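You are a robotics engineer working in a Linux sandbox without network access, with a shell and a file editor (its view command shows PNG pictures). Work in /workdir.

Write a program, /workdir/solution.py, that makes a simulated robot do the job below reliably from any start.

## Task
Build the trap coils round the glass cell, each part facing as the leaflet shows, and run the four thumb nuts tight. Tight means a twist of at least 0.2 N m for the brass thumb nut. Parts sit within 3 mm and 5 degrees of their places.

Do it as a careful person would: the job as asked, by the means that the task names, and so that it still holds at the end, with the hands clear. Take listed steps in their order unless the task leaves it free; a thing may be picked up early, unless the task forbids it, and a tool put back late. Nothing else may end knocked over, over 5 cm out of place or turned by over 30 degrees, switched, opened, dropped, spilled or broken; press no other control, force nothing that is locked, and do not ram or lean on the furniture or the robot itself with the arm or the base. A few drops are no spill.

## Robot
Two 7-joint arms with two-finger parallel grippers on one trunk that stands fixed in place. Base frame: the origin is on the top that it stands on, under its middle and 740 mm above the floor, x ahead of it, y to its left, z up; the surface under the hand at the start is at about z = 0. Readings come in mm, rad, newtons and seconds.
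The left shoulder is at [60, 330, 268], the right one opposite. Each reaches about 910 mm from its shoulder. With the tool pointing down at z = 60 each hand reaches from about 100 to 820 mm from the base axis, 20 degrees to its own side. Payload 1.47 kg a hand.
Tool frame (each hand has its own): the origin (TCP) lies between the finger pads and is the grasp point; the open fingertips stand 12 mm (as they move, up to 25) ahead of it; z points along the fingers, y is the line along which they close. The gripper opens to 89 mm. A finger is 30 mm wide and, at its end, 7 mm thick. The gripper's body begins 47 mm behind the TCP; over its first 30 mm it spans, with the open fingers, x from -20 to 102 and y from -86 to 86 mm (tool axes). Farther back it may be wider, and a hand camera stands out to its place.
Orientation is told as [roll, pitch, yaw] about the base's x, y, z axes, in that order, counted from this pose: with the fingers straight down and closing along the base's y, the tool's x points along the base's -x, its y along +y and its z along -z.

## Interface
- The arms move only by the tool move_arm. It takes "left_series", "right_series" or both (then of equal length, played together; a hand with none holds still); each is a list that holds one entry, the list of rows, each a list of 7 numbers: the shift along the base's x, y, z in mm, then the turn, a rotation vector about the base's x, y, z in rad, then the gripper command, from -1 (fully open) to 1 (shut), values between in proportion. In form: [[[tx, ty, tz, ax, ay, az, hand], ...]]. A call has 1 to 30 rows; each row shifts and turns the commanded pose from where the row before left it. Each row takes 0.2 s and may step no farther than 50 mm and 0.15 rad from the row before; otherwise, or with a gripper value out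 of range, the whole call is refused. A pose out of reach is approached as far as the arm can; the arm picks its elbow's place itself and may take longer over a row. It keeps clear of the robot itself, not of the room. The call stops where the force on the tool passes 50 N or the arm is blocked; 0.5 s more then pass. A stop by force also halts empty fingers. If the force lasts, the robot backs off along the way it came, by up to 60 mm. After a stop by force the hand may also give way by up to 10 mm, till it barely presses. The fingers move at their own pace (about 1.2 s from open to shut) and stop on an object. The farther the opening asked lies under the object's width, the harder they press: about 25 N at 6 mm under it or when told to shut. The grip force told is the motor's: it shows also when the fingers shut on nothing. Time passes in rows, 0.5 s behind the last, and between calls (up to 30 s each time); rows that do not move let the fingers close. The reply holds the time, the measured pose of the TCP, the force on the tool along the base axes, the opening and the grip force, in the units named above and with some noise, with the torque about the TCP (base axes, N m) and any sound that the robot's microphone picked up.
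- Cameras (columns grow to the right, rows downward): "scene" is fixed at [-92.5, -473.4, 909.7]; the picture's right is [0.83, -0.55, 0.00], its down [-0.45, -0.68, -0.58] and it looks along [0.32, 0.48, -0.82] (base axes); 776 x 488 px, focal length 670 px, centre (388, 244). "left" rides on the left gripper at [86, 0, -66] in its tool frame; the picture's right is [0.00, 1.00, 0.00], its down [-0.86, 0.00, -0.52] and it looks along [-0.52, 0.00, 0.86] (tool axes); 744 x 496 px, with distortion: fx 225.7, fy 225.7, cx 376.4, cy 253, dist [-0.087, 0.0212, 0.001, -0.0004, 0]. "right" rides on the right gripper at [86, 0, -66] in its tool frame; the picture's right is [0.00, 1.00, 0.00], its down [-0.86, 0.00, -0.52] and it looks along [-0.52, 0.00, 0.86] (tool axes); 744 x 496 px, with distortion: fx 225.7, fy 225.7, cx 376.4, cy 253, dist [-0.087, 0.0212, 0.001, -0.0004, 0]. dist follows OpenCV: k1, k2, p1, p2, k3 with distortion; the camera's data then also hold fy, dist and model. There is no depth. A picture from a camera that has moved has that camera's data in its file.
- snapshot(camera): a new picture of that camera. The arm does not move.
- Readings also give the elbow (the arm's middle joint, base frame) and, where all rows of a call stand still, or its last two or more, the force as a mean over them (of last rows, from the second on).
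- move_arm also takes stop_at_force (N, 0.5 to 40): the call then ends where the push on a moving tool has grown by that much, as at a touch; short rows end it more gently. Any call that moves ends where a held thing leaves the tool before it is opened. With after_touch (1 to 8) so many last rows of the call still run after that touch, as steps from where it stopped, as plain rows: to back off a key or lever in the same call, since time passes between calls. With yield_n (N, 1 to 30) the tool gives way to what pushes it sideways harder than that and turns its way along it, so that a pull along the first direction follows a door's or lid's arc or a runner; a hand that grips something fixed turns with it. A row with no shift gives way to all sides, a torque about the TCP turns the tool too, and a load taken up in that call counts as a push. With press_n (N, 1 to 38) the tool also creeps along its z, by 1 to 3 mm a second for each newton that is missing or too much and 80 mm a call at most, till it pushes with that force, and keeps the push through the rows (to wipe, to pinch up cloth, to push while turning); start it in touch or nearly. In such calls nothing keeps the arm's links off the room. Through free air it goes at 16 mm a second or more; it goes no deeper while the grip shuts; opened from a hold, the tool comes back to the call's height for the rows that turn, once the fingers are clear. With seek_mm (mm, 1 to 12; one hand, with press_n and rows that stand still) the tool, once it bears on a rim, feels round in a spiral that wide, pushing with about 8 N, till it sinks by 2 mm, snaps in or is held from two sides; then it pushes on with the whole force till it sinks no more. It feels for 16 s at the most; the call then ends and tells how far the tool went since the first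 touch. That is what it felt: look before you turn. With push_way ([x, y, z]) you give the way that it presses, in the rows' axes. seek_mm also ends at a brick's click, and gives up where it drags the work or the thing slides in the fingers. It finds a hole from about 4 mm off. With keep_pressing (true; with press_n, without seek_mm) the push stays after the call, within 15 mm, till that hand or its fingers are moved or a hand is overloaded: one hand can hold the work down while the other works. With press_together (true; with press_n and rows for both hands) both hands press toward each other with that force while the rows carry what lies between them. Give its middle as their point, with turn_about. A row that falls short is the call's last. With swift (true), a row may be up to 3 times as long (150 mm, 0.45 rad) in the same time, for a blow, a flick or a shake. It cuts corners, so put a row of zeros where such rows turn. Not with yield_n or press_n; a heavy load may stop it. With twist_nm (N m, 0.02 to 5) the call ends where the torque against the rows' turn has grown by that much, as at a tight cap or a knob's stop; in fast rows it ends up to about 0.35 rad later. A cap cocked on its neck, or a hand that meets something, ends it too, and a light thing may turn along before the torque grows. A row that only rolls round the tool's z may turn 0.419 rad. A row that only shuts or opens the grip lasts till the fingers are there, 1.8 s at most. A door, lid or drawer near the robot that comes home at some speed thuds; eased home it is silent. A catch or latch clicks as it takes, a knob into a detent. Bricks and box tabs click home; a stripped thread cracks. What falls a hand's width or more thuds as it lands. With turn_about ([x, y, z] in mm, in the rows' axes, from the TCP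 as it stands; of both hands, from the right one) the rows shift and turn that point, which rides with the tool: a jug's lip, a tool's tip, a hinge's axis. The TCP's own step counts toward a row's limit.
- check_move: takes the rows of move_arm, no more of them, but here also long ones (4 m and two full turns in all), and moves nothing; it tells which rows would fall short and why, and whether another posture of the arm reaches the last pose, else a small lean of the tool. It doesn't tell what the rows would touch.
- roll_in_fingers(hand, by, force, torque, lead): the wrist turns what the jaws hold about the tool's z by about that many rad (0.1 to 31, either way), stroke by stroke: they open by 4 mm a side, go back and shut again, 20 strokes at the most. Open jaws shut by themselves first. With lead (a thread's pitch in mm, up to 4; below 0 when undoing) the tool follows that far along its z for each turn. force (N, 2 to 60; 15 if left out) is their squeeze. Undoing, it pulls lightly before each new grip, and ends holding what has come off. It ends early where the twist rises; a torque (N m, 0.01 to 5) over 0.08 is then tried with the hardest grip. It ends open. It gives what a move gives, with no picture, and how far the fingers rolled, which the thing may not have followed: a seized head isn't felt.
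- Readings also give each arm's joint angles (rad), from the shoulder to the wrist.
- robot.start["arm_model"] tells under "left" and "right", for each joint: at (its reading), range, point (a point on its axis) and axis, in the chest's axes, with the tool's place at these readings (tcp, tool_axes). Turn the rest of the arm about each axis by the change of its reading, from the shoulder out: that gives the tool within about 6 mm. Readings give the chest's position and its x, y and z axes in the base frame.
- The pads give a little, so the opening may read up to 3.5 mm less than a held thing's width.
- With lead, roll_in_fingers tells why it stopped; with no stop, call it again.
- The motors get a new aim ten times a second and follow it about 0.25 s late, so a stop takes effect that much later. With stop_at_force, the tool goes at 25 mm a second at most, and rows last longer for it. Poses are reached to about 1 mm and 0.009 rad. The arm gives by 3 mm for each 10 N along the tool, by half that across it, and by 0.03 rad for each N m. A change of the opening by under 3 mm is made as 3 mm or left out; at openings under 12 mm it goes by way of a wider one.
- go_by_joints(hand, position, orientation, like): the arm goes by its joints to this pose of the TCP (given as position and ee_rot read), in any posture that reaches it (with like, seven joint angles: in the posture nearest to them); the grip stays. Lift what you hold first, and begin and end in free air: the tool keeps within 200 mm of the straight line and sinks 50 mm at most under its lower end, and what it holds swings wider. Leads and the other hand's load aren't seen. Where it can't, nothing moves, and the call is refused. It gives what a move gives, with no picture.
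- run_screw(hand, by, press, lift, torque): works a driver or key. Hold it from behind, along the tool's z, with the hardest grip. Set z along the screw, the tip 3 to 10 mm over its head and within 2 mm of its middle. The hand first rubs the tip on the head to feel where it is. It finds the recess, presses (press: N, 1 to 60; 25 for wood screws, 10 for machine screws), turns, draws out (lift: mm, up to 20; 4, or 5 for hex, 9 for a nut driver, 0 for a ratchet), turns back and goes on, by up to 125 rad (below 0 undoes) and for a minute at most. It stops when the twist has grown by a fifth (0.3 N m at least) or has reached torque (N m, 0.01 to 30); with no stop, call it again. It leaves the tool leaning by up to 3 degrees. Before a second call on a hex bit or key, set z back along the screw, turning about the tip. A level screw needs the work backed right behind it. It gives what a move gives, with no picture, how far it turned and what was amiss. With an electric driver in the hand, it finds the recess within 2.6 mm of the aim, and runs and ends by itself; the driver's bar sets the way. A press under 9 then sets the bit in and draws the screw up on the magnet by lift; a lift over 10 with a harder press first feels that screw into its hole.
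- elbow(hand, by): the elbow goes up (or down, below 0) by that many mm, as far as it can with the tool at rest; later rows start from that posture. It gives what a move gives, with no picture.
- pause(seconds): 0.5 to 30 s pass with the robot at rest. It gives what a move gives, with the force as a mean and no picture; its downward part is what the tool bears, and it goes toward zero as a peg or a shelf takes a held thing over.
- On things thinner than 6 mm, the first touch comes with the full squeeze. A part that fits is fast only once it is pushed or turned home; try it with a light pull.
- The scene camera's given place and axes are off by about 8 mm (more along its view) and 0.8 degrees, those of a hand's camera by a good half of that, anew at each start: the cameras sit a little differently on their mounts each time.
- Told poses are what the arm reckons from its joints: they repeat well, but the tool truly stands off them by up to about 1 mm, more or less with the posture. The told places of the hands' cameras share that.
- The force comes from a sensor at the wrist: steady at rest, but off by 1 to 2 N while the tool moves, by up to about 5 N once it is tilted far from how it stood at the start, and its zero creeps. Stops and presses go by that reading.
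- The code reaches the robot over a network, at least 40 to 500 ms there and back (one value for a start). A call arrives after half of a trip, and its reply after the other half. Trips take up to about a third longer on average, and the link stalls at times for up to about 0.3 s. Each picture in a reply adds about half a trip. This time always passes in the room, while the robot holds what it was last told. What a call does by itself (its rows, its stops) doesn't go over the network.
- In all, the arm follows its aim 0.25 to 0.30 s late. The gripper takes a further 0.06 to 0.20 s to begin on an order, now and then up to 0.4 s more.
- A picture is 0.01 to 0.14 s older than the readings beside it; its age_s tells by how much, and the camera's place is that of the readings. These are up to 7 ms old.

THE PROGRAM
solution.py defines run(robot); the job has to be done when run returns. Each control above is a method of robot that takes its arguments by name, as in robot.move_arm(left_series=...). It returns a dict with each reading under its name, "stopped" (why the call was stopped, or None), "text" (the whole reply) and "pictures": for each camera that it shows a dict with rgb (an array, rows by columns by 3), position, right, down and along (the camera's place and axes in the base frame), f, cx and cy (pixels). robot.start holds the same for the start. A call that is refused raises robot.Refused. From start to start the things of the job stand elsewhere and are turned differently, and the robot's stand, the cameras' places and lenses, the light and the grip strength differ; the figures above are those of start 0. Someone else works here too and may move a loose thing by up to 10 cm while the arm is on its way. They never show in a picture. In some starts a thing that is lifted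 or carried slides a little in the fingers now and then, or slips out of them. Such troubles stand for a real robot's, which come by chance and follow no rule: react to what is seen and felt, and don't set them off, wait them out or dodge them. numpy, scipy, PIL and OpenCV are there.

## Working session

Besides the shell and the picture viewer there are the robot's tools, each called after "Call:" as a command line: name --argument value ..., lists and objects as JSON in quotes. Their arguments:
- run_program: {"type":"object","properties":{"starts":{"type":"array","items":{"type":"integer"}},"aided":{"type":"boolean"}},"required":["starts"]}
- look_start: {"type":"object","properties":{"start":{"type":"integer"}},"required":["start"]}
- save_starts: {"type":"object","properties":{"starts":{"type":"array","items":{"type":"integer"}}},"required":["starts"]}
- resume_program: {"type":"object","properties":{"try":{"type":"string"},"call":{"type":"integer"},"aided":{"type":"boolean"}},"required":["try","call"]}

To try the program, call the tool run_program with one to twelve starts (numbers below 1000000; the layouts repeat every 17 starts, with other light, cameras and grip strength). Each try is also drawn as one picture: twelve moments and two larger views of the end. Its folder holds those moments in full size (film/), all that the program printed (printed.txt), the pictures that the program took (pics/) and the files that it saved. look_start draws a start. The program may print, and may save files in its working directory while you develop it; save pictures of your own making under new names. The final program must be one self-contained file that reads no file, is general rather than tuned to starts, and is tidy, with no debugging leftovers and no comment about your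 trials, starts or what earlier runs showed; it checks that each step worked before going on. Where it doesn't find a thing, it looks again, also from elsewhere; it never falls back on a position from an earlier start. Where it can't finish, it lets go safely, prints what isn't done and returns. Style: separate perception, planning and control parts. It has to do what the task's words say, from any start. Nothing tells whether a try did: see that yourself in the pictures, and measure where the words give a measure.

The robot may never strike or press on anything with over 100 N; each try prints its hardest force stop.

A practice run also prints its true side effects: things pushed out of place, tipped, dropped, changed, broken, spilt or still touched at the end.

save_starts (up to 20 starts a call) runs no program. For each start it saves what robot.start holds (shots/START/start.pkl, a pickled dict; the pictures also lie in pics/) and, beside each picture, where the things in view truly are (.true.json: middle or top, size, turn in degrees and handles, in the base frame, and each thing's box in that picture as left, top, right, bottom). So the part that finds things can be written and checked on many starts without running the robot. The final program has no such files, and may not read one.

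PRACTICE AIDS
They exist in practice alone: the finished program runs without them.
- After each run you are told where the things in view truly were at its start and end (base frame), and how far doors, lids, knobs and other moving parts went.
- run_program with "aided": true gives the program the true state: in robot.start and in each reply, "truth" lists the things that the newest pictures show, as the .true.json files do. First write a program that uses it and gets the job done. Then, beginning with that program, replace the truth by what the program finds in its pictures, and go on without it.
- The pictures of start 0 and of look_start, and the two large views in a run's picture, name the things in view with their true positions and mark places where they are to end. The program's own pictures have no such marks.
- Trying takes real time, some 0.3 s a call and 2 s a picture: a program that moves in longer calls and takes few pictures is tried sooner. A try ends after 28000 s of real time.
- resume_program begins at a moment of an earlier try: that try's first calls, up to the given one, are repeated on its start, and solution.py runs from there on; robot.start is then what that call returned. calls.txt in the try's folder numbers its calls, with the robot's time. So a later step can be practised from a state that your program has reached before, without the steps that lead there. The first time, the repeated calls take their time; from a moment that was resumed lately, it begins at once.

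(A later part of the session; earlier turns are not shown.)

```bash
cd /workdir; cat dev/p3.py
```

```text
# =============================================================================================
# Perception: finding things
# =============================================================================================

Region = namedtuple("Region", "near far right left")
WITHIN_SIGHT = Region(-170.0, 900.0, -950.0, 950.0)
TABLE_DEPTH = 800.0


class FloorPlan:
    """The views laid over each other on level planes; what lies in a plane shows sharply."""

    def __init__(self, views, region, grain=2.0):
        self.views, self.grain = views, grain
        self.x, self.y = np.meshgrid(np.arange(region.near, region.far, grain),
                                     np.arange(region.right, region.left, grain), indexing="ij")
        spots = np.stack([self.x, self.y, np.full_like(self.x, 20.0)], -1).reshape(-1, 3)
        self.unblocked = [~hidden_by([Thing(ROBOT_BODY, Pose())], view.pose.t, spots)
                          .reshape(self.x.shape) for view in views]
        self.planes = {}

    def _plane(self, height):
        if height not in self.planes:
            points = np.stack([self.x, self.y, np.full_like(self.x, height)], -1)
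            layers, total = [], np.zeros(self.x.shape, np.float32)
            for view, unblocked in zip(self.views, self.unblocked):
                pixels = view.project(points)
                ways = points - view.pose.t
                far = np.linalg.norm(ways, axis=-1)
                weight = ramp(-ways[..., 2] / far, 0.45, 0.8) * (350 / far) ** 2
                weight *= view.shows(pixels) & unblocked
                shown = weight > 0
                tones = [tone.astype(np.float16) for tone in view.tones(view.sample(pixels)[shown])]
                layers.append((shown, weight[shown].astype(np.float16), tones))
                total += weight
            self.planes[height] = layers, total
        return self.planes[height]

    def layer(self, colour, height):
        """How much each spot of the plane at this height looks like that surface."""
        layers, total = self._plane(height)
        likeness = np.zeros(self.x.shape, np.float32)
        for shown, weight, tones in layers:
            likeness[shown] += weight * LIKENESS[colour](*[t.astype(np.float32) for t in tones])
        return likeness / (total + 0.05)

    def _offsets(self, extent):
        cells = math.ceil(extent / self.grain)
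        return np.meshgrid(*[self.grain * np.arange(-cells, cells + 1)] * 2, indexing="ij")

    @staticmethod
    def _filtered(layer, kernel):
        return cv2.filter2D(layer, -1, kernel.astype(np.float32), borderType=cv2.BORDER_REPLICATE)

    def band(self, layer, inner, outer):
        """The mean of the layer between these two distances from each spot."""
        distance = np.hypot(*self._offsets(outer))
        inside = (distance >= inner) & (distance <= outer)
        return self._filtered(layer, inside / inside.sum())

    def bar(self, layer, half, yaws, rim=0.0):
        """How well a rectangle round each spot covers the layer at its best yaw, and that yaw.

        With a rim, what the layer shows in a band that wide round the rectangle counts against it.
        """
        x, y = self._offsets(math.hypot(half[0] + 2 * rim, half[1] + 2 * rim))
        best, best_yaw = np.full_like(layer, -np.inf), np.zeros_like(layer)
        for yaw in yaws:
            c, s = math.cos(yaw), math.sin(yaw)
            out = np.maximum(np.abs(c * x + s * y) - half[0], np.abs(c * y - s * x) - half[1])
            inside, outside = out < 0, (out > rim) & (out < 2 * rim)
            score = self._filtered(layer, inside / inside.sum() - outside / max(outside.sum(), 1))
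            best_yaw[score > best] = yaw
            best = np.maximum(best, score)
        return best, best_yaw

    def value(self, layer, points):
        points = np.asarray(points)
        i = np.round((points[..., 0] - self.x[0, 0]) / self.grain).astype(int)
        j = np.round((points[..., 1] - self.y[0, 0]) / self.grain).astype(int)
        return layer[np.clip(i, 0, layer.shape[0] - 1), np.clip(j, 0, layer.shape[1] - 1)]

    def peaks(self, score, least, apart, count):
        """The best spots of a score, as (x, y, 0)."""
        found = []
        while len(found) < count and score.max() > least:
            index = np.unravel_index(score.argmax(), score.shape)
            found.append(np.array([self.x[index], self.y[index], 0.0]))
            score = np.where(np.hypot(self.x - found[-1][0], self.y - found[-1][1]) < apart, 0, score)
        return found


def find_table(views):
    """The table's top, by where its grey ends ahead and to both sides."""
    plan = FloorPlan(views, WITHIN_SIGHT, 4.0)
    grey, xs, ys = plan.layer("table", 0), plan.x[:, 0], plan.y[0]

    def end(places, profile):
        drops = (profile[:-4] - profile[4:]) * (np.abs(places[2:-2]) > 380)
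        return places[2:-2][drops.argmax()]

    far = end(xs[xs > 0], grey[xs > 0][:, np.abs(ys) < 450].mean(axis=1))
    across = grey[(xs > 100) & (xs < far)].mean(axis=0)
    return Region(far - TABLE_DEPTH, far, end(ys[ys < 0][::-1], across[ys < 0][::-1]),
                  end(ys[ys > 0], across[ys > 0]))


def best_fit(guesses, views, others, spread, reaches=(4, 2.5, 1.5, 1), keep=2):
    """Fits the likeliest of the guesses and returns the best one with its match."""
    views = nearest_views(guesses[0].middle, views, 5)
    if not views:
        return guesses[0], 0.0
    if len(guesses) > keep:
        for guess in guesses:
            fit(guess, views, others, spread, reaches[:2])
        guesses = sorted(guesses, key=lambda guess: -match(guess, views, others)[0])[:keep]
    for guess in guesses:
        fit(guess, views, others, spread, reaches)
    return max(((guess, match(guess, views, others)[0]) for guess in guesses), key=lambda g: g[1])


def ring_guesses(plan, kind):
    """Rings by their colour and bore; the ears give the turn, to within a quarter."""
    layer = plan.layer(kind.shapes[0].colour, 8 if kind is PLATE else 18)
    score = plan.band(layer, 22, 40) - 0.5 * plan.band(layer, 0, 10) - plan.band(layer, 68, 76)
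    guesses = []
    for spot in plan.peaks(score, 0.4, 80, 4):
        around = (plan.x - spot[0]) + 1j * (plan.y - spot[1])
        ears = (np.abs(around) > 49) & (np.abs(around) < 66)
        phase = np.angle(np.sum(layer[ears] * np.exp(4j * np.angle(around[ears]))))
        guesses.append(Thing(kind, Pose(spot, about_z((phase - math.pi) / 4))))
    return guesses


def rough_rings(views, table):
    plan = FloorPlan(views, table)
    return [ring for kind in RINGS for ring in ring_guesses(plan, kind)]


def faced(thing, turns, views, others):
    """The thing, in that one of so many like-looking turns at which its cues are seen."""
    cue = thing.kind.shapes[-1].colour
    views = nearest_views(thing.middle, views, 5)

    def shown(guess):
        traces = [trace(guess, view, others, 1, cues=True) for view in views]
        contrasts = [value for edges in traces for value in edges.contrast[edges.colours == cue]]
        return sum(contrasts) / (len(contrasts) + 10)

    return max((Thing(thing.kind, thing.pose @ Pose(R=about_z(k * TURN / turns)))
                for k in range(turns)), key=shown)


def find_rings(plan, kind, others):
    found = [best_fit([guess], plan.views, others, ON_LEVEL) for guess in ring_guesses(plan, kind)]
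    return [(faced(ring, 4, plan.views, others), quality) for ring, quality in found]


def find_stands(plan, others):
    """The stand by its black cradle and the four rods beside it."""
    black = plan.layer("black", 48)
    cradles = plan.band(black, 0, 16) - plan.band(black, 38, 50)
    columns = np.minimum(plan.layer("rod", 75), plan.layer("rod", 100))
    rods = cv2.dilate(plan.band(columns, 0, 3) - plan.band(columns, 7, 12), np.ones((3, 3)))
    shifts = np.stack(np.meshgrid(*[np.arange(-14, 15, 2.0)] * 2, [0.0]), -1).reshape(-1, 3)
    feet = np.array([(x, y, 0.0) for x, y in RODS])
    guesses = []
    for spot in plan.peaks(cradles, 0.1, 30, 8):
        for yaw in np.arange(0, TURN, 0.035):
            centres = spot + shifts - about_z(yaw) @ [0, 74.5, 0]
            seen = plan.value(rods, centres[:, None] + feet @ about_z(yaw).T)
            score = np.sqrt(np.maximum(seen, 0)).mean(axis=1) + plan.value(cradles, spot + shifts)
            guesses.append((score.max(), Pose(centres[score.argmax()], about_z(yaw))))
    if not guesses:
        return []
    pose = max(guesses, key=lambda guess: guess[0])[1]
    return [best_fit([Thing(STAND, pose)], plan.views, others, ON_LEVEL, (2.5, 1.5, 1, 1))]


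def find_cells(plan, others):
    """The cell by its green knob; the tint of the glass tells which way it points."""
    green, glass = plan.layer("green", 48), plan.layer("glass", 18)
    body = np.array([(x, y, 0.0) for x in (-6, 0, 6) for y in range(-96, -36, 4)])
    found = []
    for spot in plan.peaks(plan.band(green, 0, 8) - plan.band(green, 17, 24), 0.25, 30, 3):
        turns = [about_z(yaw) for yaw in np.arange(0, TURN, 0.04)]
        turn = max(turns, key=lambda R: plan.value(glass, spot + body @ R.T).mean())
        guess = Thing(CELL, Pose(spot - turn @ CELL.shapes[0].pose.t * [1, 1, 0], turn))
        found.append(best_fit([guess], plan.views, others, ON_LEVEL))
    return found


def find_boards(plan, others):
    score, yaws = plan.bar(plan.layer("white", 8), (52, 105), np.arange(30) * math.pi / 30, 6)
    found = []
    for spot in plan.peaks(score, 0.25, 100, 3):
        if not covered(spot, others):
            guess = Thing(BOARD, Pose(spot, about_z(plan.value(yaws, spot))))
            board, quality = best_fit([guess], plan.views, others, ON_LEVEL, (6, 4, 2.5, 1.5, 1))
            found.append((faced(board, 2, plan.views, others), quality))
    return found


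def find_leaflets(plan, others):
    """The leaflet by its foot: a long straight step from the table up to brighter paper."""
    paper = cv2.GaussianBlur(plan.layer("paper", 0), (0, 0), 1.0)
    step = np.clip(cv2.Sobel(paper, -1, 0, 1) / 8, -0.02, 0.03)
    score, yaws = plan.bar(step, (1.5, 210), np.arange(-0.3, 0.301, 0.0125))
    found = []
    for spot in plan.peaks(score * (plan.x > 300), 0.006, 15, 1):
        foot = Pose(spot, about_z(plan.value(yaws, spot)))
        guesses = [Thing(LEAFLET, foot @ Pose((0, aside, 0))) for aside in (-30, -15, 0, 15, 30)]
        found.append(best_fit(guesses, plan.views, others, ON_LEVEL, (6, 4, 2.5, 1.5)))
    return found


def resting(kind, middle, tilt, heading, floor):
    """A thing with its middle over that spot, tilted toward heading and resting on floor."""
    turn = about_z(heading) @ spin([0, tilt, 0])
    origin = middle - turn @ kind.middle
    origin[2] = floor - (kind.points @ turn[2]).min()
    return Thing(kind, Pose(origin, turn))


def floors(spot, others):
    """The heights on which a thing at this spot may stand."""
    boards = [other for other in others if other.kind is BOARD]
    margins = [(np.abs(board.pose.local(spot)) - BOARD.shapes[0].half)[:2].max() for board in boards]
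    if margins and abs(min(margins)) > 10:
        return [BOARD_TOP if min(margins) < 0 else 0.0]
    return [0.0, BOARD_TOP]


NUT_ON_RIM = 0.75


def lie_of(kind, spot, views, others, tilts, enough):
    """Fits a spacer or a nut at this spot: upright if that matches, else in the other tilts."""
    upright = [resting(kind, spot, 0.0, 0.0, floor) for floor in floors(spot, others)]
    best = best_fit(upright, views, others, ON_LEVEL)
    for tilt in tilts if best[1] < enough else ():
        headings = np.arange(8) * TURN / 8 if tilt < math.pi else [0.0]
        guesses = [resting(kind, spot, tilt, heading, floor)
                   for heading in headings for floor in floors(spot, others)]
        thing, quality = best_fit(guesses, views, others, (20, 20, 0.5, 0.01, 0.01, 0.4))
        if quality - 0.05 > best[1]:
            best = thing, quality - 0.05
    return best


def find_nuts(plan, others):
    brass = plan.layer("brass", 18)
    spots = plan.peaks(plan.band(brass, 0, 11) - plan.band(brass, 20, 28), 0.2, 22, 9)
    return [lie_of(NUT, spot, plan.views, others, (NUT_ON_RIM,), 0.7)
            for spot in spots if not covered(spot, others)]


def find_spacers(plan, others):
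    """Standing spacers as dark columns through three planes, lying ones as dark bars."""
    layers = [plan.layer("black", height) for height in (18, 32, 48)]
    columns = np.min([plan.band(layer, 0, 6) - plan.band(layer, 14, 22) for layer in layers], axis=0)
    found = [lie_of(SPACER, spot, plan.views, others, (), 0)
             for spot in plan.peaks(columns, 0.12, 14, 12) if not covered(spot, others)]
    others = others + [thing for thing, quality in found if quality > GOOD_MATCH]
    score, yaws = plan.bar(plan.layer("black", 8), (28, 7), np.arange(16) * math.pi / 16, 6)
    for spot in plan.peaks(score, 0.22, 16, 10):
        if not covered(spot, others):
            guesses = [resting(SPACER, spot, TURN / 4, plan.value(yaws, spot), floor)
                       for floor in floors(spot, others)]
            found.append(best_fit(guesses, plan.views, others, (20, 20, 1, 0.03, 0.03, 0.3)))
    return found


WARM_COLOURS = ("brass", "copper", "rod", "barb")


def stray_spots(kind, views, others, region):
    """Spots in space where the views agree on a part's colour, and no known thing explains it."""
    grain, shape = 4.0, kind.shapes[0]
    grid = np.stack(np.meshgrid(np.arange(region.near, region.far, grain),
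                                np.arange(region.right, region.left, grain),
                                np.arange(2, 140, grain), indexing="ij"), -1).astype(np.float32)
    alike = WARM_COLOURS if shape.colour in WARM_COLOURS else (shape.colour,)

    def sighted(view, points):
        pixels = view.project(points)
        steep = unit(view.pose.t - points)[..., 2] > 0.4
        return view.shows(pixels) & steep, LIKENESS[shape.colour](*view.tones(view.sample(pixels)))

    votes = np.stack([sum(np.prod(sighted(view, layer), axis=0) for view in views) for layer in grid])
    points = grid[votes > 1.0]
    if not len(points):
        return []
    backing, witnesses = np.zeros(len(points)), np.zeros(len(points))
    for view in views:
        seen, likeness = np.hstack([np.vstack(sighted(view, part[None]))
                                    for part in np.array_split(points, len(points) // 30000 + 1)])
        entries, colours = first_met(others, view.pose.t, points)
        seen *= (entries > 1) & ~np.isin(colours, alike)
        backing, witnesses = backing + seen * likeness, witnesses + seen
    hull = np.zeros(votes.shape, np.float32)
    hull[votes > 1.0] = (backing / (witnesses + 0.7)) ** 2
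    spread = min(shape.size, 40) / grain / 2
    hull = ndimage.gaussian_filter(hull, (spread, spread, 1.2), mode="constant")
    spots = []
    while len(spots) < 3 and hull.max() > 0.03:
        spots.append(grid[np.unravel_index(hull.argmax(), hull.shape)].astype(float))
        hull[np.linalg.norm(grid - spots[-1], axis=-1) < 1.2 * shape.size + 8] = 0
    return spots


def stray_turns(kind):
    """Ways in which a fallen part may be turned, so close together that a fit bridges the gaps."""
    steepest, step, spins = {NUT: (math.pi, 0.55, [0.0]), SPACER: (1.6, 0.4, [0.0]),
                             CELL: (1.6, 0.8, np.arange(16) * TURN / 16)}.get(
        kind, (1.2, 0.4, np.arange(4) * TURN / 16))
    turns = []
    for tilt in spaced(0, steepest, step):
        for heading in np.linspace(0, TURN, max(1, round(TURN * math.sin(tilt) / step)), False):
            turns += [spin(tilt * about_z(heading)[:, 0]) @ about_z(angle) for angle in spins]
    return turns


def find_strays(kind, views, others, region):
    """Parts that lie anyhow and anywhere: on the stand, on other things, or aslant."""
    found = []
    for spot in stray_spots(kind, views, others, region):
        guesses = [Thing(kind, Pose(spot - turn @ kind.shapes[0].pose.t, turn))
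                   for turn in stray_turns(kind)]
        thing, quality = best_fit(guesses, views, others, ANY_WAY, (8, 5, 3, 2, 1.5, 1, 1), keep=8)
        found.append((faced(thing, 4, views, others) if kind in RINGS else thing, quality))
    return found


def covered(spot, others):
    """Whether one of the things, other than the flat board, takes up this spot of the table."""
    for other in others:
        if other.kind is LEAFLET:
            ahead, aside, _ = other.pose.local(spot)
            if ahead > 0 and abs(aside) < 210:
                return True
        elif other.kind is not BOARD and np.hypot(*(other.points - spot).T[:2]).min() < 4:
            return True
    return False


GOOD_MATCH, FAIR_MATCH, POOR_MATCH, NO_MATCH = 0.43, 0.35, 0.25, 0.17
FINDERS = {
    LEAFLET: find_leaflets, BOARD: find_boards, STAND: find_stands,
    PLATE: lambda plan, others: find_rings(plan, PLATE, others),
    RED_COIL: lambda plan, others: find_rings(plan, RED_COIL, others),
    BLUE_COIL: lambda plan, others: find_rings(plan, BLUE_COIL, others),
    CELL: find_cells, SPACER: find_spacers, NUT: find_nuts,
}

STOCK = {LEAFLET: 1, BOARD: 1, STAND: 1, PLATE: 2, RED_COIL: 1, BLUE_COIL: 1, CELL: 1,
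         SPACER: 4, NUT: 4}


class Scene:
    """Where everything is believed to be."""

    def __init__(self):
        self.body = Thing(ROBOT_BODY, Pose())
        self.loose = []
        self.mounted = []
        self.last_seen = []
        self.sought = []

    @property
    def things(self):
        return [self.body] + self.loose + self.mounted

    @property
    def obstacles(self):
        return self.things + [thing for thing in self.last_seen if self.missing(thing.kind)]

    @property
    def stand(self):
        return next(iter(self.of(STAND)), None)

    def of(self, kind):
        return [thing for thing in self.loose if thing.kind is kind]

    def besides(self, thing):
        return [other for other in self.obstacles if other is not thing]

    def missing(self, kind):
        return STOCK[kind] - sum(thing.kind is kind for thing in self.things)

    def move_stand(self, pose):
        change = pose @ self.stand.pose.inverse()
        for thing in [self.stand] + self.mounted:
            thing.pose = change @ thing.pose

    def lose(self, thing):
        self.loose.remove(thing)
        self.last_seen.append(thing)

    def losses(self, thing):
        """How often such a thing has been given up at this very place."""
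        return sum(old.kind is thing.kind and flat_distance(old.middle, thing.middle) < 5
                   for old in self.sought)

    def search(self, views, region):
        """Adds the missing things that these views show."""
        plan = FloorPlan(views, region)
        for kind, finder in FINDERS.items():
            found = finder(plan, self.things) if self.missing(kind) else []
            for thing, quality in sorted(found, key=lambda item: -item[1]):
                twins = [other for other in self.things if other.kind is kind
                         and flat_distance(other.middle, thing.middle) < 12]
                doubt = 0.06 * self.losses(thing) * (kind in ROUND)
                if quality > GOOD_MATCH + doubt and self.missing(kind) and not twins:
                    self.loose.append(thing)
        self.last_seen = [thing for thing in self.last_seen if self.missing(thing.kind)]

    def refine(self, views):
        """Fits the parts anew, once the cameras are known better."""
        for thing in self.loose:
            if thing.kind in PARTS:
                thing.pose = best_fit([Thing(thing.kind, thing.pose)], views, self.besides(thing),
                                      (2, 2, 0, 0, 0, 0.03), (1.5, 1))[0].pose

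    def review(self, view, target):
        """Updates the parts round the target from a close view, and loses those that have gone."""
        for thing in [thing for thing in self.loose if thing.kind in PARTS]:
            away = flat_distance(thing.middle, target.middle)
            if away > 160:
                continue
            guess, others = Thing(thing.kind, thing.pose), self.besides(thing)
            quality, length = match(guess, [view], others)
            fit(guess, [view], others, (4, 4, 0, 0, 0, 0.1), (5, 3, 1.5, 1, 1))
            fitted = match(guess, [view], others)[0]
            if fitted > max(quality, FAIR_MATCH) and away < 90:
                thing.pose = guess.pose
            found_again = self.losses(thing) > 0
            size = thing.kind.size * view.focal[0] / np.linalg.norm(thing.middle - view.pose.t)
            if thing is target:
                least = POOR_MATCH if found_again else GOOD_MATCH
            else:
                least = NO_MATCH if length > size and not found_again else 0.0
            if max(quality, fitted) < least:
                self.lose(thing)
```

```bash
cd /workdir; cat dev/p4.py dev/p5.py
```

```text
# =============================================================================================
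# Planning
# =============================================================================================

# The leaflet's steps: each part's seat in the stand's frame, and the height of its underside
# where it first meets the rods or the cradle.
Step = namedtuple("Step", "kind seat entry")
STEPS = ([Step(PLATE, Pose((0, 0, BASE_TOP)), ROD_TOP), Step(RED_COIL, Pose((0, 0, 29)), ROD_TOP),
          Step(CELL, Pose((0, 74.4, 49)), 54.0)]
         + [Step(SPACER, Pose((x, y, 33.5)), ROD_TOP) for x, y in RODS]
         + [Step(BLUE_COIL, Pose((0, 0, 78)), ROD_TOP - 14.2), Step(PLATE, Pose((0, 0, 97)), ROD_TOP)]
         + [Step(NUT, Pose((x, y, NUT_RESTING)), ROD_TOP) for x, y in RODS])
TRAVEL_HEIGHT = 135.0

# The opening that the fingers read on a part, and the one with which they come and go.
Jaws = namedtuple("Jaws", "width opening")
JAWS = {PLATE: Jaws(30.5, 41.0), RED_COIL: Jaws(30.7, 41.0), BLUE_COIL: Jaws(30.7, 41.0),
        CELL: Jaws(30.0, 42.0), SPACER: Jaws(15.2, 27.0), NUT: Jaws(25.2, 37.0)}

# A way to hold a part: the tool's pose in the part's frame, and how awkward that is.
Hold = namedtuple("Hold", "tool cost")
# A way to move a part: the tool's pose in its frame, for taking it and for letting it go.
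Move = namedtuple("Move", "arm thing hold pick put seats")


@lru_cache(maxsize=None)
def holds(kind):
    """Rings are taken by their wall with one finger in the bore, the rest across their body."""
    def pads_on(spot, heading, lean=0.0, aside=0.0, depth=0.0):
        turn = about_z(heading) @ spin([0, lean, 0]) @ DOWNWARD
        return Pose(spot - turn @ [aside, 0, fingertip(JAWS[kind].width) - depth], turn)

    quarter = TURN / 4
    if kind in RINGS:
        sides = (quarter, -quarter, 0.0 if kind is PLATE else math.pi)
        tips = {0.0: 1.6, 0.17: 4.2} if kind is PLATE else {0.0: 2.5, 0.17: 11.0}
        return [Hold(pads_on(about_z(side + aside) @ [27, 0, tips[abs(lean)]], side + aside + way, lean),
                     12 * abs(lean) + 6 * abs(aside))
                for side, aside, way, lean
                in product(sides, (0.0, 0.15, -0.15), (quarter, -quarter), (0.0, 0.17, -0.17))]
    height, headings, depths, asides = {
        CELL: (19.0, (quarter, -quarter), (9, 7, 5), (0,)),
        SPACER: (45.0, (0,), (7, 5.5, 4), (0, 4, -4, 8, -8, 11, -11)),
        NUT: (10.5, (0,), (7, 5.5, 4), (0, 4, -4, 8, -8, 11, -11))}[kind]
    return [Hold(pads_on(height * UP, heading, lean, aside, depth),
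                 3 * abs(lean) + 0.1 * abs(aside) + 0.2 * (depths[0] - depth))
            for heading, lean, aside, depth
            in product(headings, np.radians(np.arange(-60, 61, 15)), asides, depths)]


def faces(kind, pose):
    """The poses of a part that can't be told from this one."""
    if kind not in ROUND:
        return [pose]
    ends = [pose]
    if kind is SPACER and pose.tilt > 1:
        ends.append(pose @ Pose().turned([0, math.pi, 0], kind.middle))
    return [end @ Pose(R=about_z(k * TURN / 24)) for end in ends for k in range(24)]


@lru_cache(maxsize=None)
def hand_points(opening, closed):
    """Points on the hand, in the tool frame, as it closes from the one opening to the other."""
    fine = finger_boxes(opening) + finger_boxes(closed)[::4]
    coarse = PALM_BOXES + CAMERA_BOXES + [WRIST_TUBE]
    return np.vstack([shape.pose.apply(shape.surface(step))
                      for shapes, step in ((fine, 5.0), (coarse, 9.0)) for shape in shapes])


class Relief:
    """How high the things stand over each spot of the table, and within margins round it."""

    GRAIN = 2.0
    CORNER = np.array([-400.0, -1000.0])
    CELLS = (700, 1000)
    MARGINS = (2, 4, 8, 16)

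    def __init__(self, things, spared=None):
        """What stands right under the spared point is left out: the rod that a part goes on."""
        heights = np.zeros(self.CELLS, np.float32)
        points = np.vstack([thing.points for thing in things])
        if spared is not None:
            points = points[np.hypot(*(points - spared).T[:2]) > 3.5]
        np.maximum.at(heights, self._cells(points), points[:, 2])
        self.layers = []
        for margin in self.MARGINS:
            steps = np.arange(-margin, margin + 1, self.GRAIN)
            disc = np.hypot(*np.meshgrid(steps, steps)) < margin + 1
            self.layers.append(cv2.dilate(heights, disc.astype(np.uint8)))
        self.room = cv2.distanceTransform((heights == 0).astype(np.uint8), cv2.DIST_L2, 5)

    def _cells(self, points):
        cells = np.rint((points[:, :2] - self.CORNER) / self.GRAIN).astype(int)
        return tuple(np.clip(cells[:, axis], 0, self.CELLS[axis] - 1) for axis in (0, 1))

    def clearance(self, points, above=1.0):
        """The widest margin that these points keep from all that reaches up to them, or 0."""
        cells, kept = self._cells(points), 0
        for margin, layer in zip(self.MARGINS, self.layers):
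            if (points[:, 2] < layer[cells] + above).any():
                break
            kept = margin
        return kept

    def room_at(self, spots):
        """How far the table is bare round each spot."""
        return self.room[self._cells(spots)] * self.GRAIN


class Arm:
    """Where an arm reaches and how it swings.

    Its polar coordinates are the wrist's radius and bearing from the shoulder, the height of
    the TCP, the tool's roll and pitch, and its twist: the yaw counted from that bearing. The
    last joint ends its travel at twists of 0 and one turn.
    """

    WRIST = 247.0
    CRANK = 76.0
    JOINT = Tube(0, 0, 48, -45, 45).surface(12.0)

    def __init__(self, side):
        self.side = side
        self.shoulder = np.array([60.0, 330.0 * side, 268.0])
        self.failures = []

    def polar(self, tool, twist=math.pi):
        x, y, _ = tool.t - self.WRIST * tool.axis - self.shoulder
        roll, pitch, yaw = Rotation.from_matrix(tool.R @ DOWNWARD).as_euler("xyz")
        bearing = math.atan2(y, x)
        return np.array([math.hypot(x, y), bearing, tool.t[2], roll, pitch,
                         twist + wrap(yaw - bearing - twist)])

    def tool_at(self, polar):
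        radius, bearing, height, roll, pitch, twist = polar
        turn = Rotation.from_euler("xyz", [roll, pitch, bearing + twist]).as_matrix() @ DOWNWARD
        x, y, _ = self.shoulder + about_z(bearing)[:, 0] * radius + self.WRIST * turn[:, 2]
        return Pose((x, y, height), turn)

    def joint(self, tool):
        """Where the forearm ends."""
        wrist = tool.t - self.WRIST * tool.axis
        inward = self.shoulder - wrist
        return wrist + self.CRANK * unit(inward - inward @ tool.axis * tool.axis)

    def stretch(self, tool):
        return np.linalg.norm(self.joint(tool) - self.shoulder)

    def clearance(self, tool, points, relief, above=1.0):
        return relief.clearance(np.vstack([tool.apply(points), self.joint(tool) + self.JOINT]), above)

    def cost(self, tool, points, relief):
        """How awkward it is to come straight down to this pose; infinite where it can't be done."""
        lean, stretch = math.pi - tool.tilt, self.stretch(tool)
        apart = min(flat_distance(tool.t - back * tool.axis, self.shoulder * [1, -1, 1]) + spare
                    for back, spare in ((self.WRIST, 0), (120, 30)))
        if lean > 1.1 or abs(tool.R[2, 1]) > 0.2 or not 104 < stretch < 640 or apart < 140:
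            return math.inf
        twist = abs(self.polar(tool)[5] - math.pi)
        clearance = self.clearance(tool, points, relief) if twist < math.pi - 0.2 else 0
        return ({0: math.inf, 2: 4.0, 4: 1.5, 8: 0.3, 16: 0.0}[clearance] + 1.5 * lean
                + 0.05 * twist ** 2 + 3 * ramp(twist, 2.6, 2.95)
                + ramp(stretch, 140, 104) + ramp(stretch, 500, 640) + 6 * ramp(apart, 225, 160)
                + self.misgivings(tool))

    def misgivings(self, tool):
        """The cost of being like the poses that have failed before."""
        return sum(0.4 + 8 * ramp(np.linalg.norm(spin_of(tool.R @ failed.R.T)), 0.45, 0.1)
                   for failed in self.failures if np.linalg.norm(tool.t - failed.t) < 35)

    def route(self, start, twist, goal, points, relief):
        """Poses from start to goal that swing round the shoulder clear of all things, or None."""
        first, last = self.polar(start, twist), self.polar(goal)
        change = np.abs(last - first)
        length = math.hypot(change[0], change[1] * max(first[0], last[0]), change[2])
        shares = np.linspace(0, 1, 2 + int(max(length / 40, (change[1] + change[3:].sum()) / 0.14)))
        hump = np.sqrt(np.maximum(np.sin(math.pi * shares), 0))[:, None]
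        enough = min(self.clearance(pose, points, relief, 8) for pose in (start, goal))
        detours = sorted(product((0, 50, 100, 160, -60), (0, 50, 110, 180)),
                         key=lambda detour: abs(detour[0]) + detour[1])
        for wanted, (inward, rise) in product((16, 8, 4), detours):
            polars = first + shares[:, None] * (last - first) + hump * [-inward, 0, rise, 0, 0, 0]
            poses = [self.tool_at(polar) for polar in polars[1:]]
            if all(100 < self.stretch(pose) < 645
                   and self.clearance(pose, points, relief, 8) >= min(wanted, enough)
                   for pose in poses[:-1]):
                return poses
        return None


def raised(tool, points, height=TRAVEL_HEIGHT):
    """The pose straight above this one at which none of the points is under that height."""
    return tool.shifted(max(height - tool.apply(points)[:, 2].min(), 0) * UP)


def thinned(route, most):
    """At most so many poses of a route, with its last one."""
    return route[::-math.ceil(len(route) / most)][::-1]


def aligned(tool, load, pose):
    """The tool's pose, near this one, that brings its load to that pose, or a like-looking one."""
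    part = tool @ load.pose
    if load.kind in ROUND:
        turn = unit(np.cross(part.axis, UP)) * part.tilt
    else:
        turn = spin_of(pose.R @ part.R.T)
    return tool.turned(turn, part.t).shifted(pose.t - part.t)


def upright_tool(x, y, z, yaw):
    return Pose((x, y, z), about_z(yaw) @ DOWNWARD)


def on_nut(x, y, z, yaw):
    """The upright tool on a nut whose underside is at that point."""
    return upright_tool(x, y, z + 5 + fingertip(JAWS[NUT].width), yaw)


def mountable(kind, tool):
    """Whether a part that is held so, by the tool in its frame, can go straight to its seat."""
    return kind is not NUT or (tool.tilt > math.pi - 0.07 and flat_distance(tool.t, (0, 0)) < 2)


class Planner:
    """Chooses how to take a part and where to put it.

    A part goes to its seat if it can. If not, it is stood on a bare spot to be taken anew.
    """

    RELAY_COST = 4.0

    def __init__(self, arms, scene, kind):
        self.arms, self.scene, self.kind = arms, scene, kind
        self.points = hand_points(JAWS[kind].opening, JAWS[kind].width)

    def ranked(self, arm, tool, poses, relief):
        """The tool's poses on a part in one of these poses, with their costs, best first."""
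        tools = [pose @ tool for pose in poses]
        costs = [arm.cost(tool, self.points, relief) for tool in tools]
        return [(costs[k], tools[k]) for k in np.argsort(costs) if costs[k] < math.inf]

    def bare_spots(self, near, relief):
        """Spots on the bare table, not far from this point, on which to stand the part."""
        x, y = np.meshgrid(np.arange(150, 480, 15.0), np.arange(-450, 451, 15.0))
        spots = np.stack([x, y, 0 * x], -1).reshape(-1, 3)
        room = relief.room_at(spots) - np.hypot(*self.kind.points.T[:2]).max()
        spans = np.array([np.hypot(*(spots - arm.shoulder).T[:2]) for arm in self.arms])
        cost = (np.hypot(*(spots - near).T[:2]) / 300 + 4 * ramp(room, 70, 10)
                + 2 * ramp(spans.min(axis=0), 270, 190))
        cost[(room < 10) | (spans.min(axis=0) < 190)] = math.inf
        chosen = []
        while len(chosen) < 6 and cost.min() < math.inf:
            chosen.append(spots[cost.argmin()])
            cost[np.linalg.norm(spots - chosen[-1], axis=1) < 70] = math.inf
        return chosen

    def relays(self, arm, tool, spots, relief):
        """The tool's poses for standing the part on one of the spots, with their costs."""
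        turns = [about_z(k * TURN / 12) for k in range(12)]
        return sorted(((cost + 0.3 * rank, put) for rank, spot in enumerate(spots) for cost, put
                       in self.ranked(arm, tool, [Pose(spot, turn) for turn in turns], relief)),
                      key=lambda item: item[0])

    def best_move(self, things, seat):
        """The best way to take one of these parts toward the seat, or None."""
        seat_relief = Relief(self.scene.obstacles, spared=seat.t)
        queue, order = [], count()
        for thing in things:
            relief = Relief(self.scene.besides(thing))
            spots = self.bare_spots(thing.middle, relief)
            for arm, hold in product(self.arms, holds(self.kind)):
                task = arm, thing, hold.tool, relief
                queue.append((hold.cost + self.RELAY_COST, next(order), (*task, spots)))
                if thing.pose.tilt < 0.1 and mountable(self.kind, hold.tool):
                    queue.append((hold.cost, next(order), (*task, None)))
        heapq.heapify(queue)
        while queue:
            cost, _, task = heapq.heappop(queue)
            if isinstance(task, Move):
                return task
            arm, thing, tool, relief, spots = task
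            picks = self.ranked(arm, tool, faces(self.kind, thing.pose), relief)
            if picks:
                puts = (self.ranked(arm, tool, faces(self.kind, seat), seat_relief) if spots is None
                        else self.relays(arm, tool, spots, relief))
                if puts:
                    move = Move(arm, thing, tool, picks[0][1], puts[0][1], spots is None)
                    heapq.heappush(queue, (cost + picks[0][0] + puts[0][0], next(order), move))
        return None

    def best_reach(self, nut):
        """The arm and the upright pose with which to work on a nut that is on its rod."""
        relief = Relief(self.scene.besides(nut), spared=nut.pose.t)
        ways = [(cost + 0.5 * (arm.polar(pose)[5] - math.pi) ** 2, arm, pose) for arm in self.arms
                for cost, pose in self.ranked(arm, on_nut(0, 0, 0, 0), faces(NUT, nut.pose), relief)]
        return min(ways, key=lambda way: way[0])[1:] if ways else None

# =============================================================================================
# Control: one hand
# =============================================================================================

class Setback(Exception):
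    """A step went wrong in a way that another attempt may mend."""


def after(pose, row):
    return Pose(pose.t + row[:3], spin(row[3:6]) @ pose.R)


def rows_between(start, poses, opening, step, turn_step):
    """The rows that lead from start through these poses, in the steps that the robot counts in."""
    rows, command = [], float(np.clip(1 - 2 * opening / FULL_OPENING, -1, 1))
    for pose in poses:
        shift, turn = pose.t - start.t, spin_of(pose.R @ start.R.T)
        parts = max(1, math.ceil(max(np.linalg.norm(shift) / step, np.linalg.norm(turn) / turn_step)))
        shares = np.linspace(0, 1, parts + 1)[:, None]
        totals = np.hstack([np.round(shares * shift, 1), np.round(shares * turn, 3)])
        rows += [[*change, command] for change in np.diff(totals, axis=0).round(3).tolist()]
        start = after(start, totals[-1])
    return rows


class Hand:
    """One arm with its gripper and camera. Its load is a Thing placed in the tool frame."""

    def __init__(self, robot, name):
        self.robot, self.name = robot, name
        self.arm, self.camera = Arm(1 if name == "left" else -1), Camera()
        self.offset = np.zeros(3)
        self.load = None
        self._read(robot.start)
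        self.aim, self.asked = self.tool, self.opening

    def _read(self, reply):
        def value(key):
            return reply[f"{self.name}_{key}"]

        turn = Rotation.from_euler("xyz", value("ee_rot")).as_matrix() @ DOWNWARD
        self.tool = Pose(value("position") + self.offset, turn)
        self.opening, self.force = value("gripper_width"), np.array(value("ft_force"))
        self.twist = math.pi + self.arm.side * value("joint angles")[6]
        self.stopped = reply.get("stopped") or next((key for key in reply if "out of reach" in key), None)

    def correct_readings(self, by):
        self.offset = self.offset + by
        self.tool, self.aim = self.tool.shifted(by), self.aim.shifted(by)

    @property
    def holding(self):
        return self.load is not None and self.opening > JAWS[self.load.kind].width - 7

    @property
    def carried(self):
        return Thing(self.load.kind, self.tool @ self.load.pose)

    def points(self, opening=None):
        """Points on the hand and its load, in the tool frame, as it goes to that opening."""
        now = round(self.opening)
        points = hand_points(max(now, opening or 0), min(now, opening or now))
        return points if self.load is None else np.vstack([points, self.load.points])

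    def follow(self, poses, step=48.0, **options):
        """Moves through the poses. Tells whether it got to the end without a stop."""
        rows = rows_between(self.aim, poses, self.asked, step, 0.148)
        for first in range(0, len(rows), 30):
            batch = rows[first:first + 30]
            self._read(self.robot.move_arm(**{f"{self.name}_series": [batch]}, **options))
            self.aim = reduce(after, batch, self.aim)
            astray = (np.linalg.norm(self.aim.t - self.tool.t) > 5
                      or np.linalg.norm(spin_of(self.aim.R @ self.tool.R.T)) > 0.05)
            if self.stopped or astray:
                self.aim = self.tool
                return False
        return True

    def shift(self, by, **options):
        return self.follow([self.aim.shifted(by)], **options)

    def lower(self, height, step=5.0, force=5.0):
        """Goes straight down to that height of the TCP. Tells whether it touched nothing."""
        line = self.aim
        free = self.shift((height - line.t[2]) * UP, step=step, stop_at_force=force)
        if self.stopped and flat_distance(line.t, self.tool.t) < 2:
            self.aim = line.shifted((self.tool.t[2] - line.t[2]) * UP)
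        return free

    def grip(self, opening):
        self.asked = opening
        self.follow([self.aim])

    def settle(self, goal, keys, within=0.3):
        """Goes to a pose so closely that the key points, in the tool frame, are within so much.

        The joints stick a little, so each correction is made along with a dip from above.
        """
        self.follow([goal], step=5.0, stop_at_force=6.0)
        for _ in range(6):
            misses = goal.apply(keys) - self.tool.apply(keys)
            if self.stopped or np.hypot(*misses.T[:2]).max() < within:
                break
            turn = 0.7 * spin_of(goal.R @ self.tool.R.T)
            aim = self.aim.turned(turn, self.tool.apply(keys).mean(axis=0))
            aim = aim.shifted(0.7 * misses.mean(axis=0) * [1, 1, 0])
            self.follow([aim.shifted(4 * UP), aim])
        return not self.stopped

    def look(self):
        self.follow([self.aim])
        picture = self.robot.snapshot(camera=self.name)["pictures"][self.name]
        return View(picture, self.camera, self.tool, self.opening)

    def reach(self, poses, opening):
        """Asks the robot how many of the poses it can go through, as far as one question allows."""
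        rows = np.array(rows_between(self.aim, poses, opening, math.inf, math.inf))[:30]
        lengths, turns = [np.cumsum(np.linalg.norm(part, axis=1)) for part in np.hsplit(rows[:, :6], 2)]
        rows = rows[(lengths < 3900) & (turns < 1.95 * TURN)]
        answer = self.robot.check_move(**{f"{self.name}_series": [rows.tolist()]})
        short = [re.search(r"\d+", text) for key, text in answer.items() if "fall short" in key]
        return int(short[0].group()) - 1 if short else len(poses)

    def roll(self, by, torque, lead):
        """Turns what is between the jaws, stroke by stroke. Tells how far, and whether it is tight."""
        reply = self.robot.roll_in_fingers(hand=self.name, by=by, force=15, torque=torque, lead=lead)
        self._read(reply)
        self.aim, self.asked, self.load = self.tool, self.opening, None
        return reply.get("fingers rolled", 0.0), "torque asked for" in (self.stopped or "")
```

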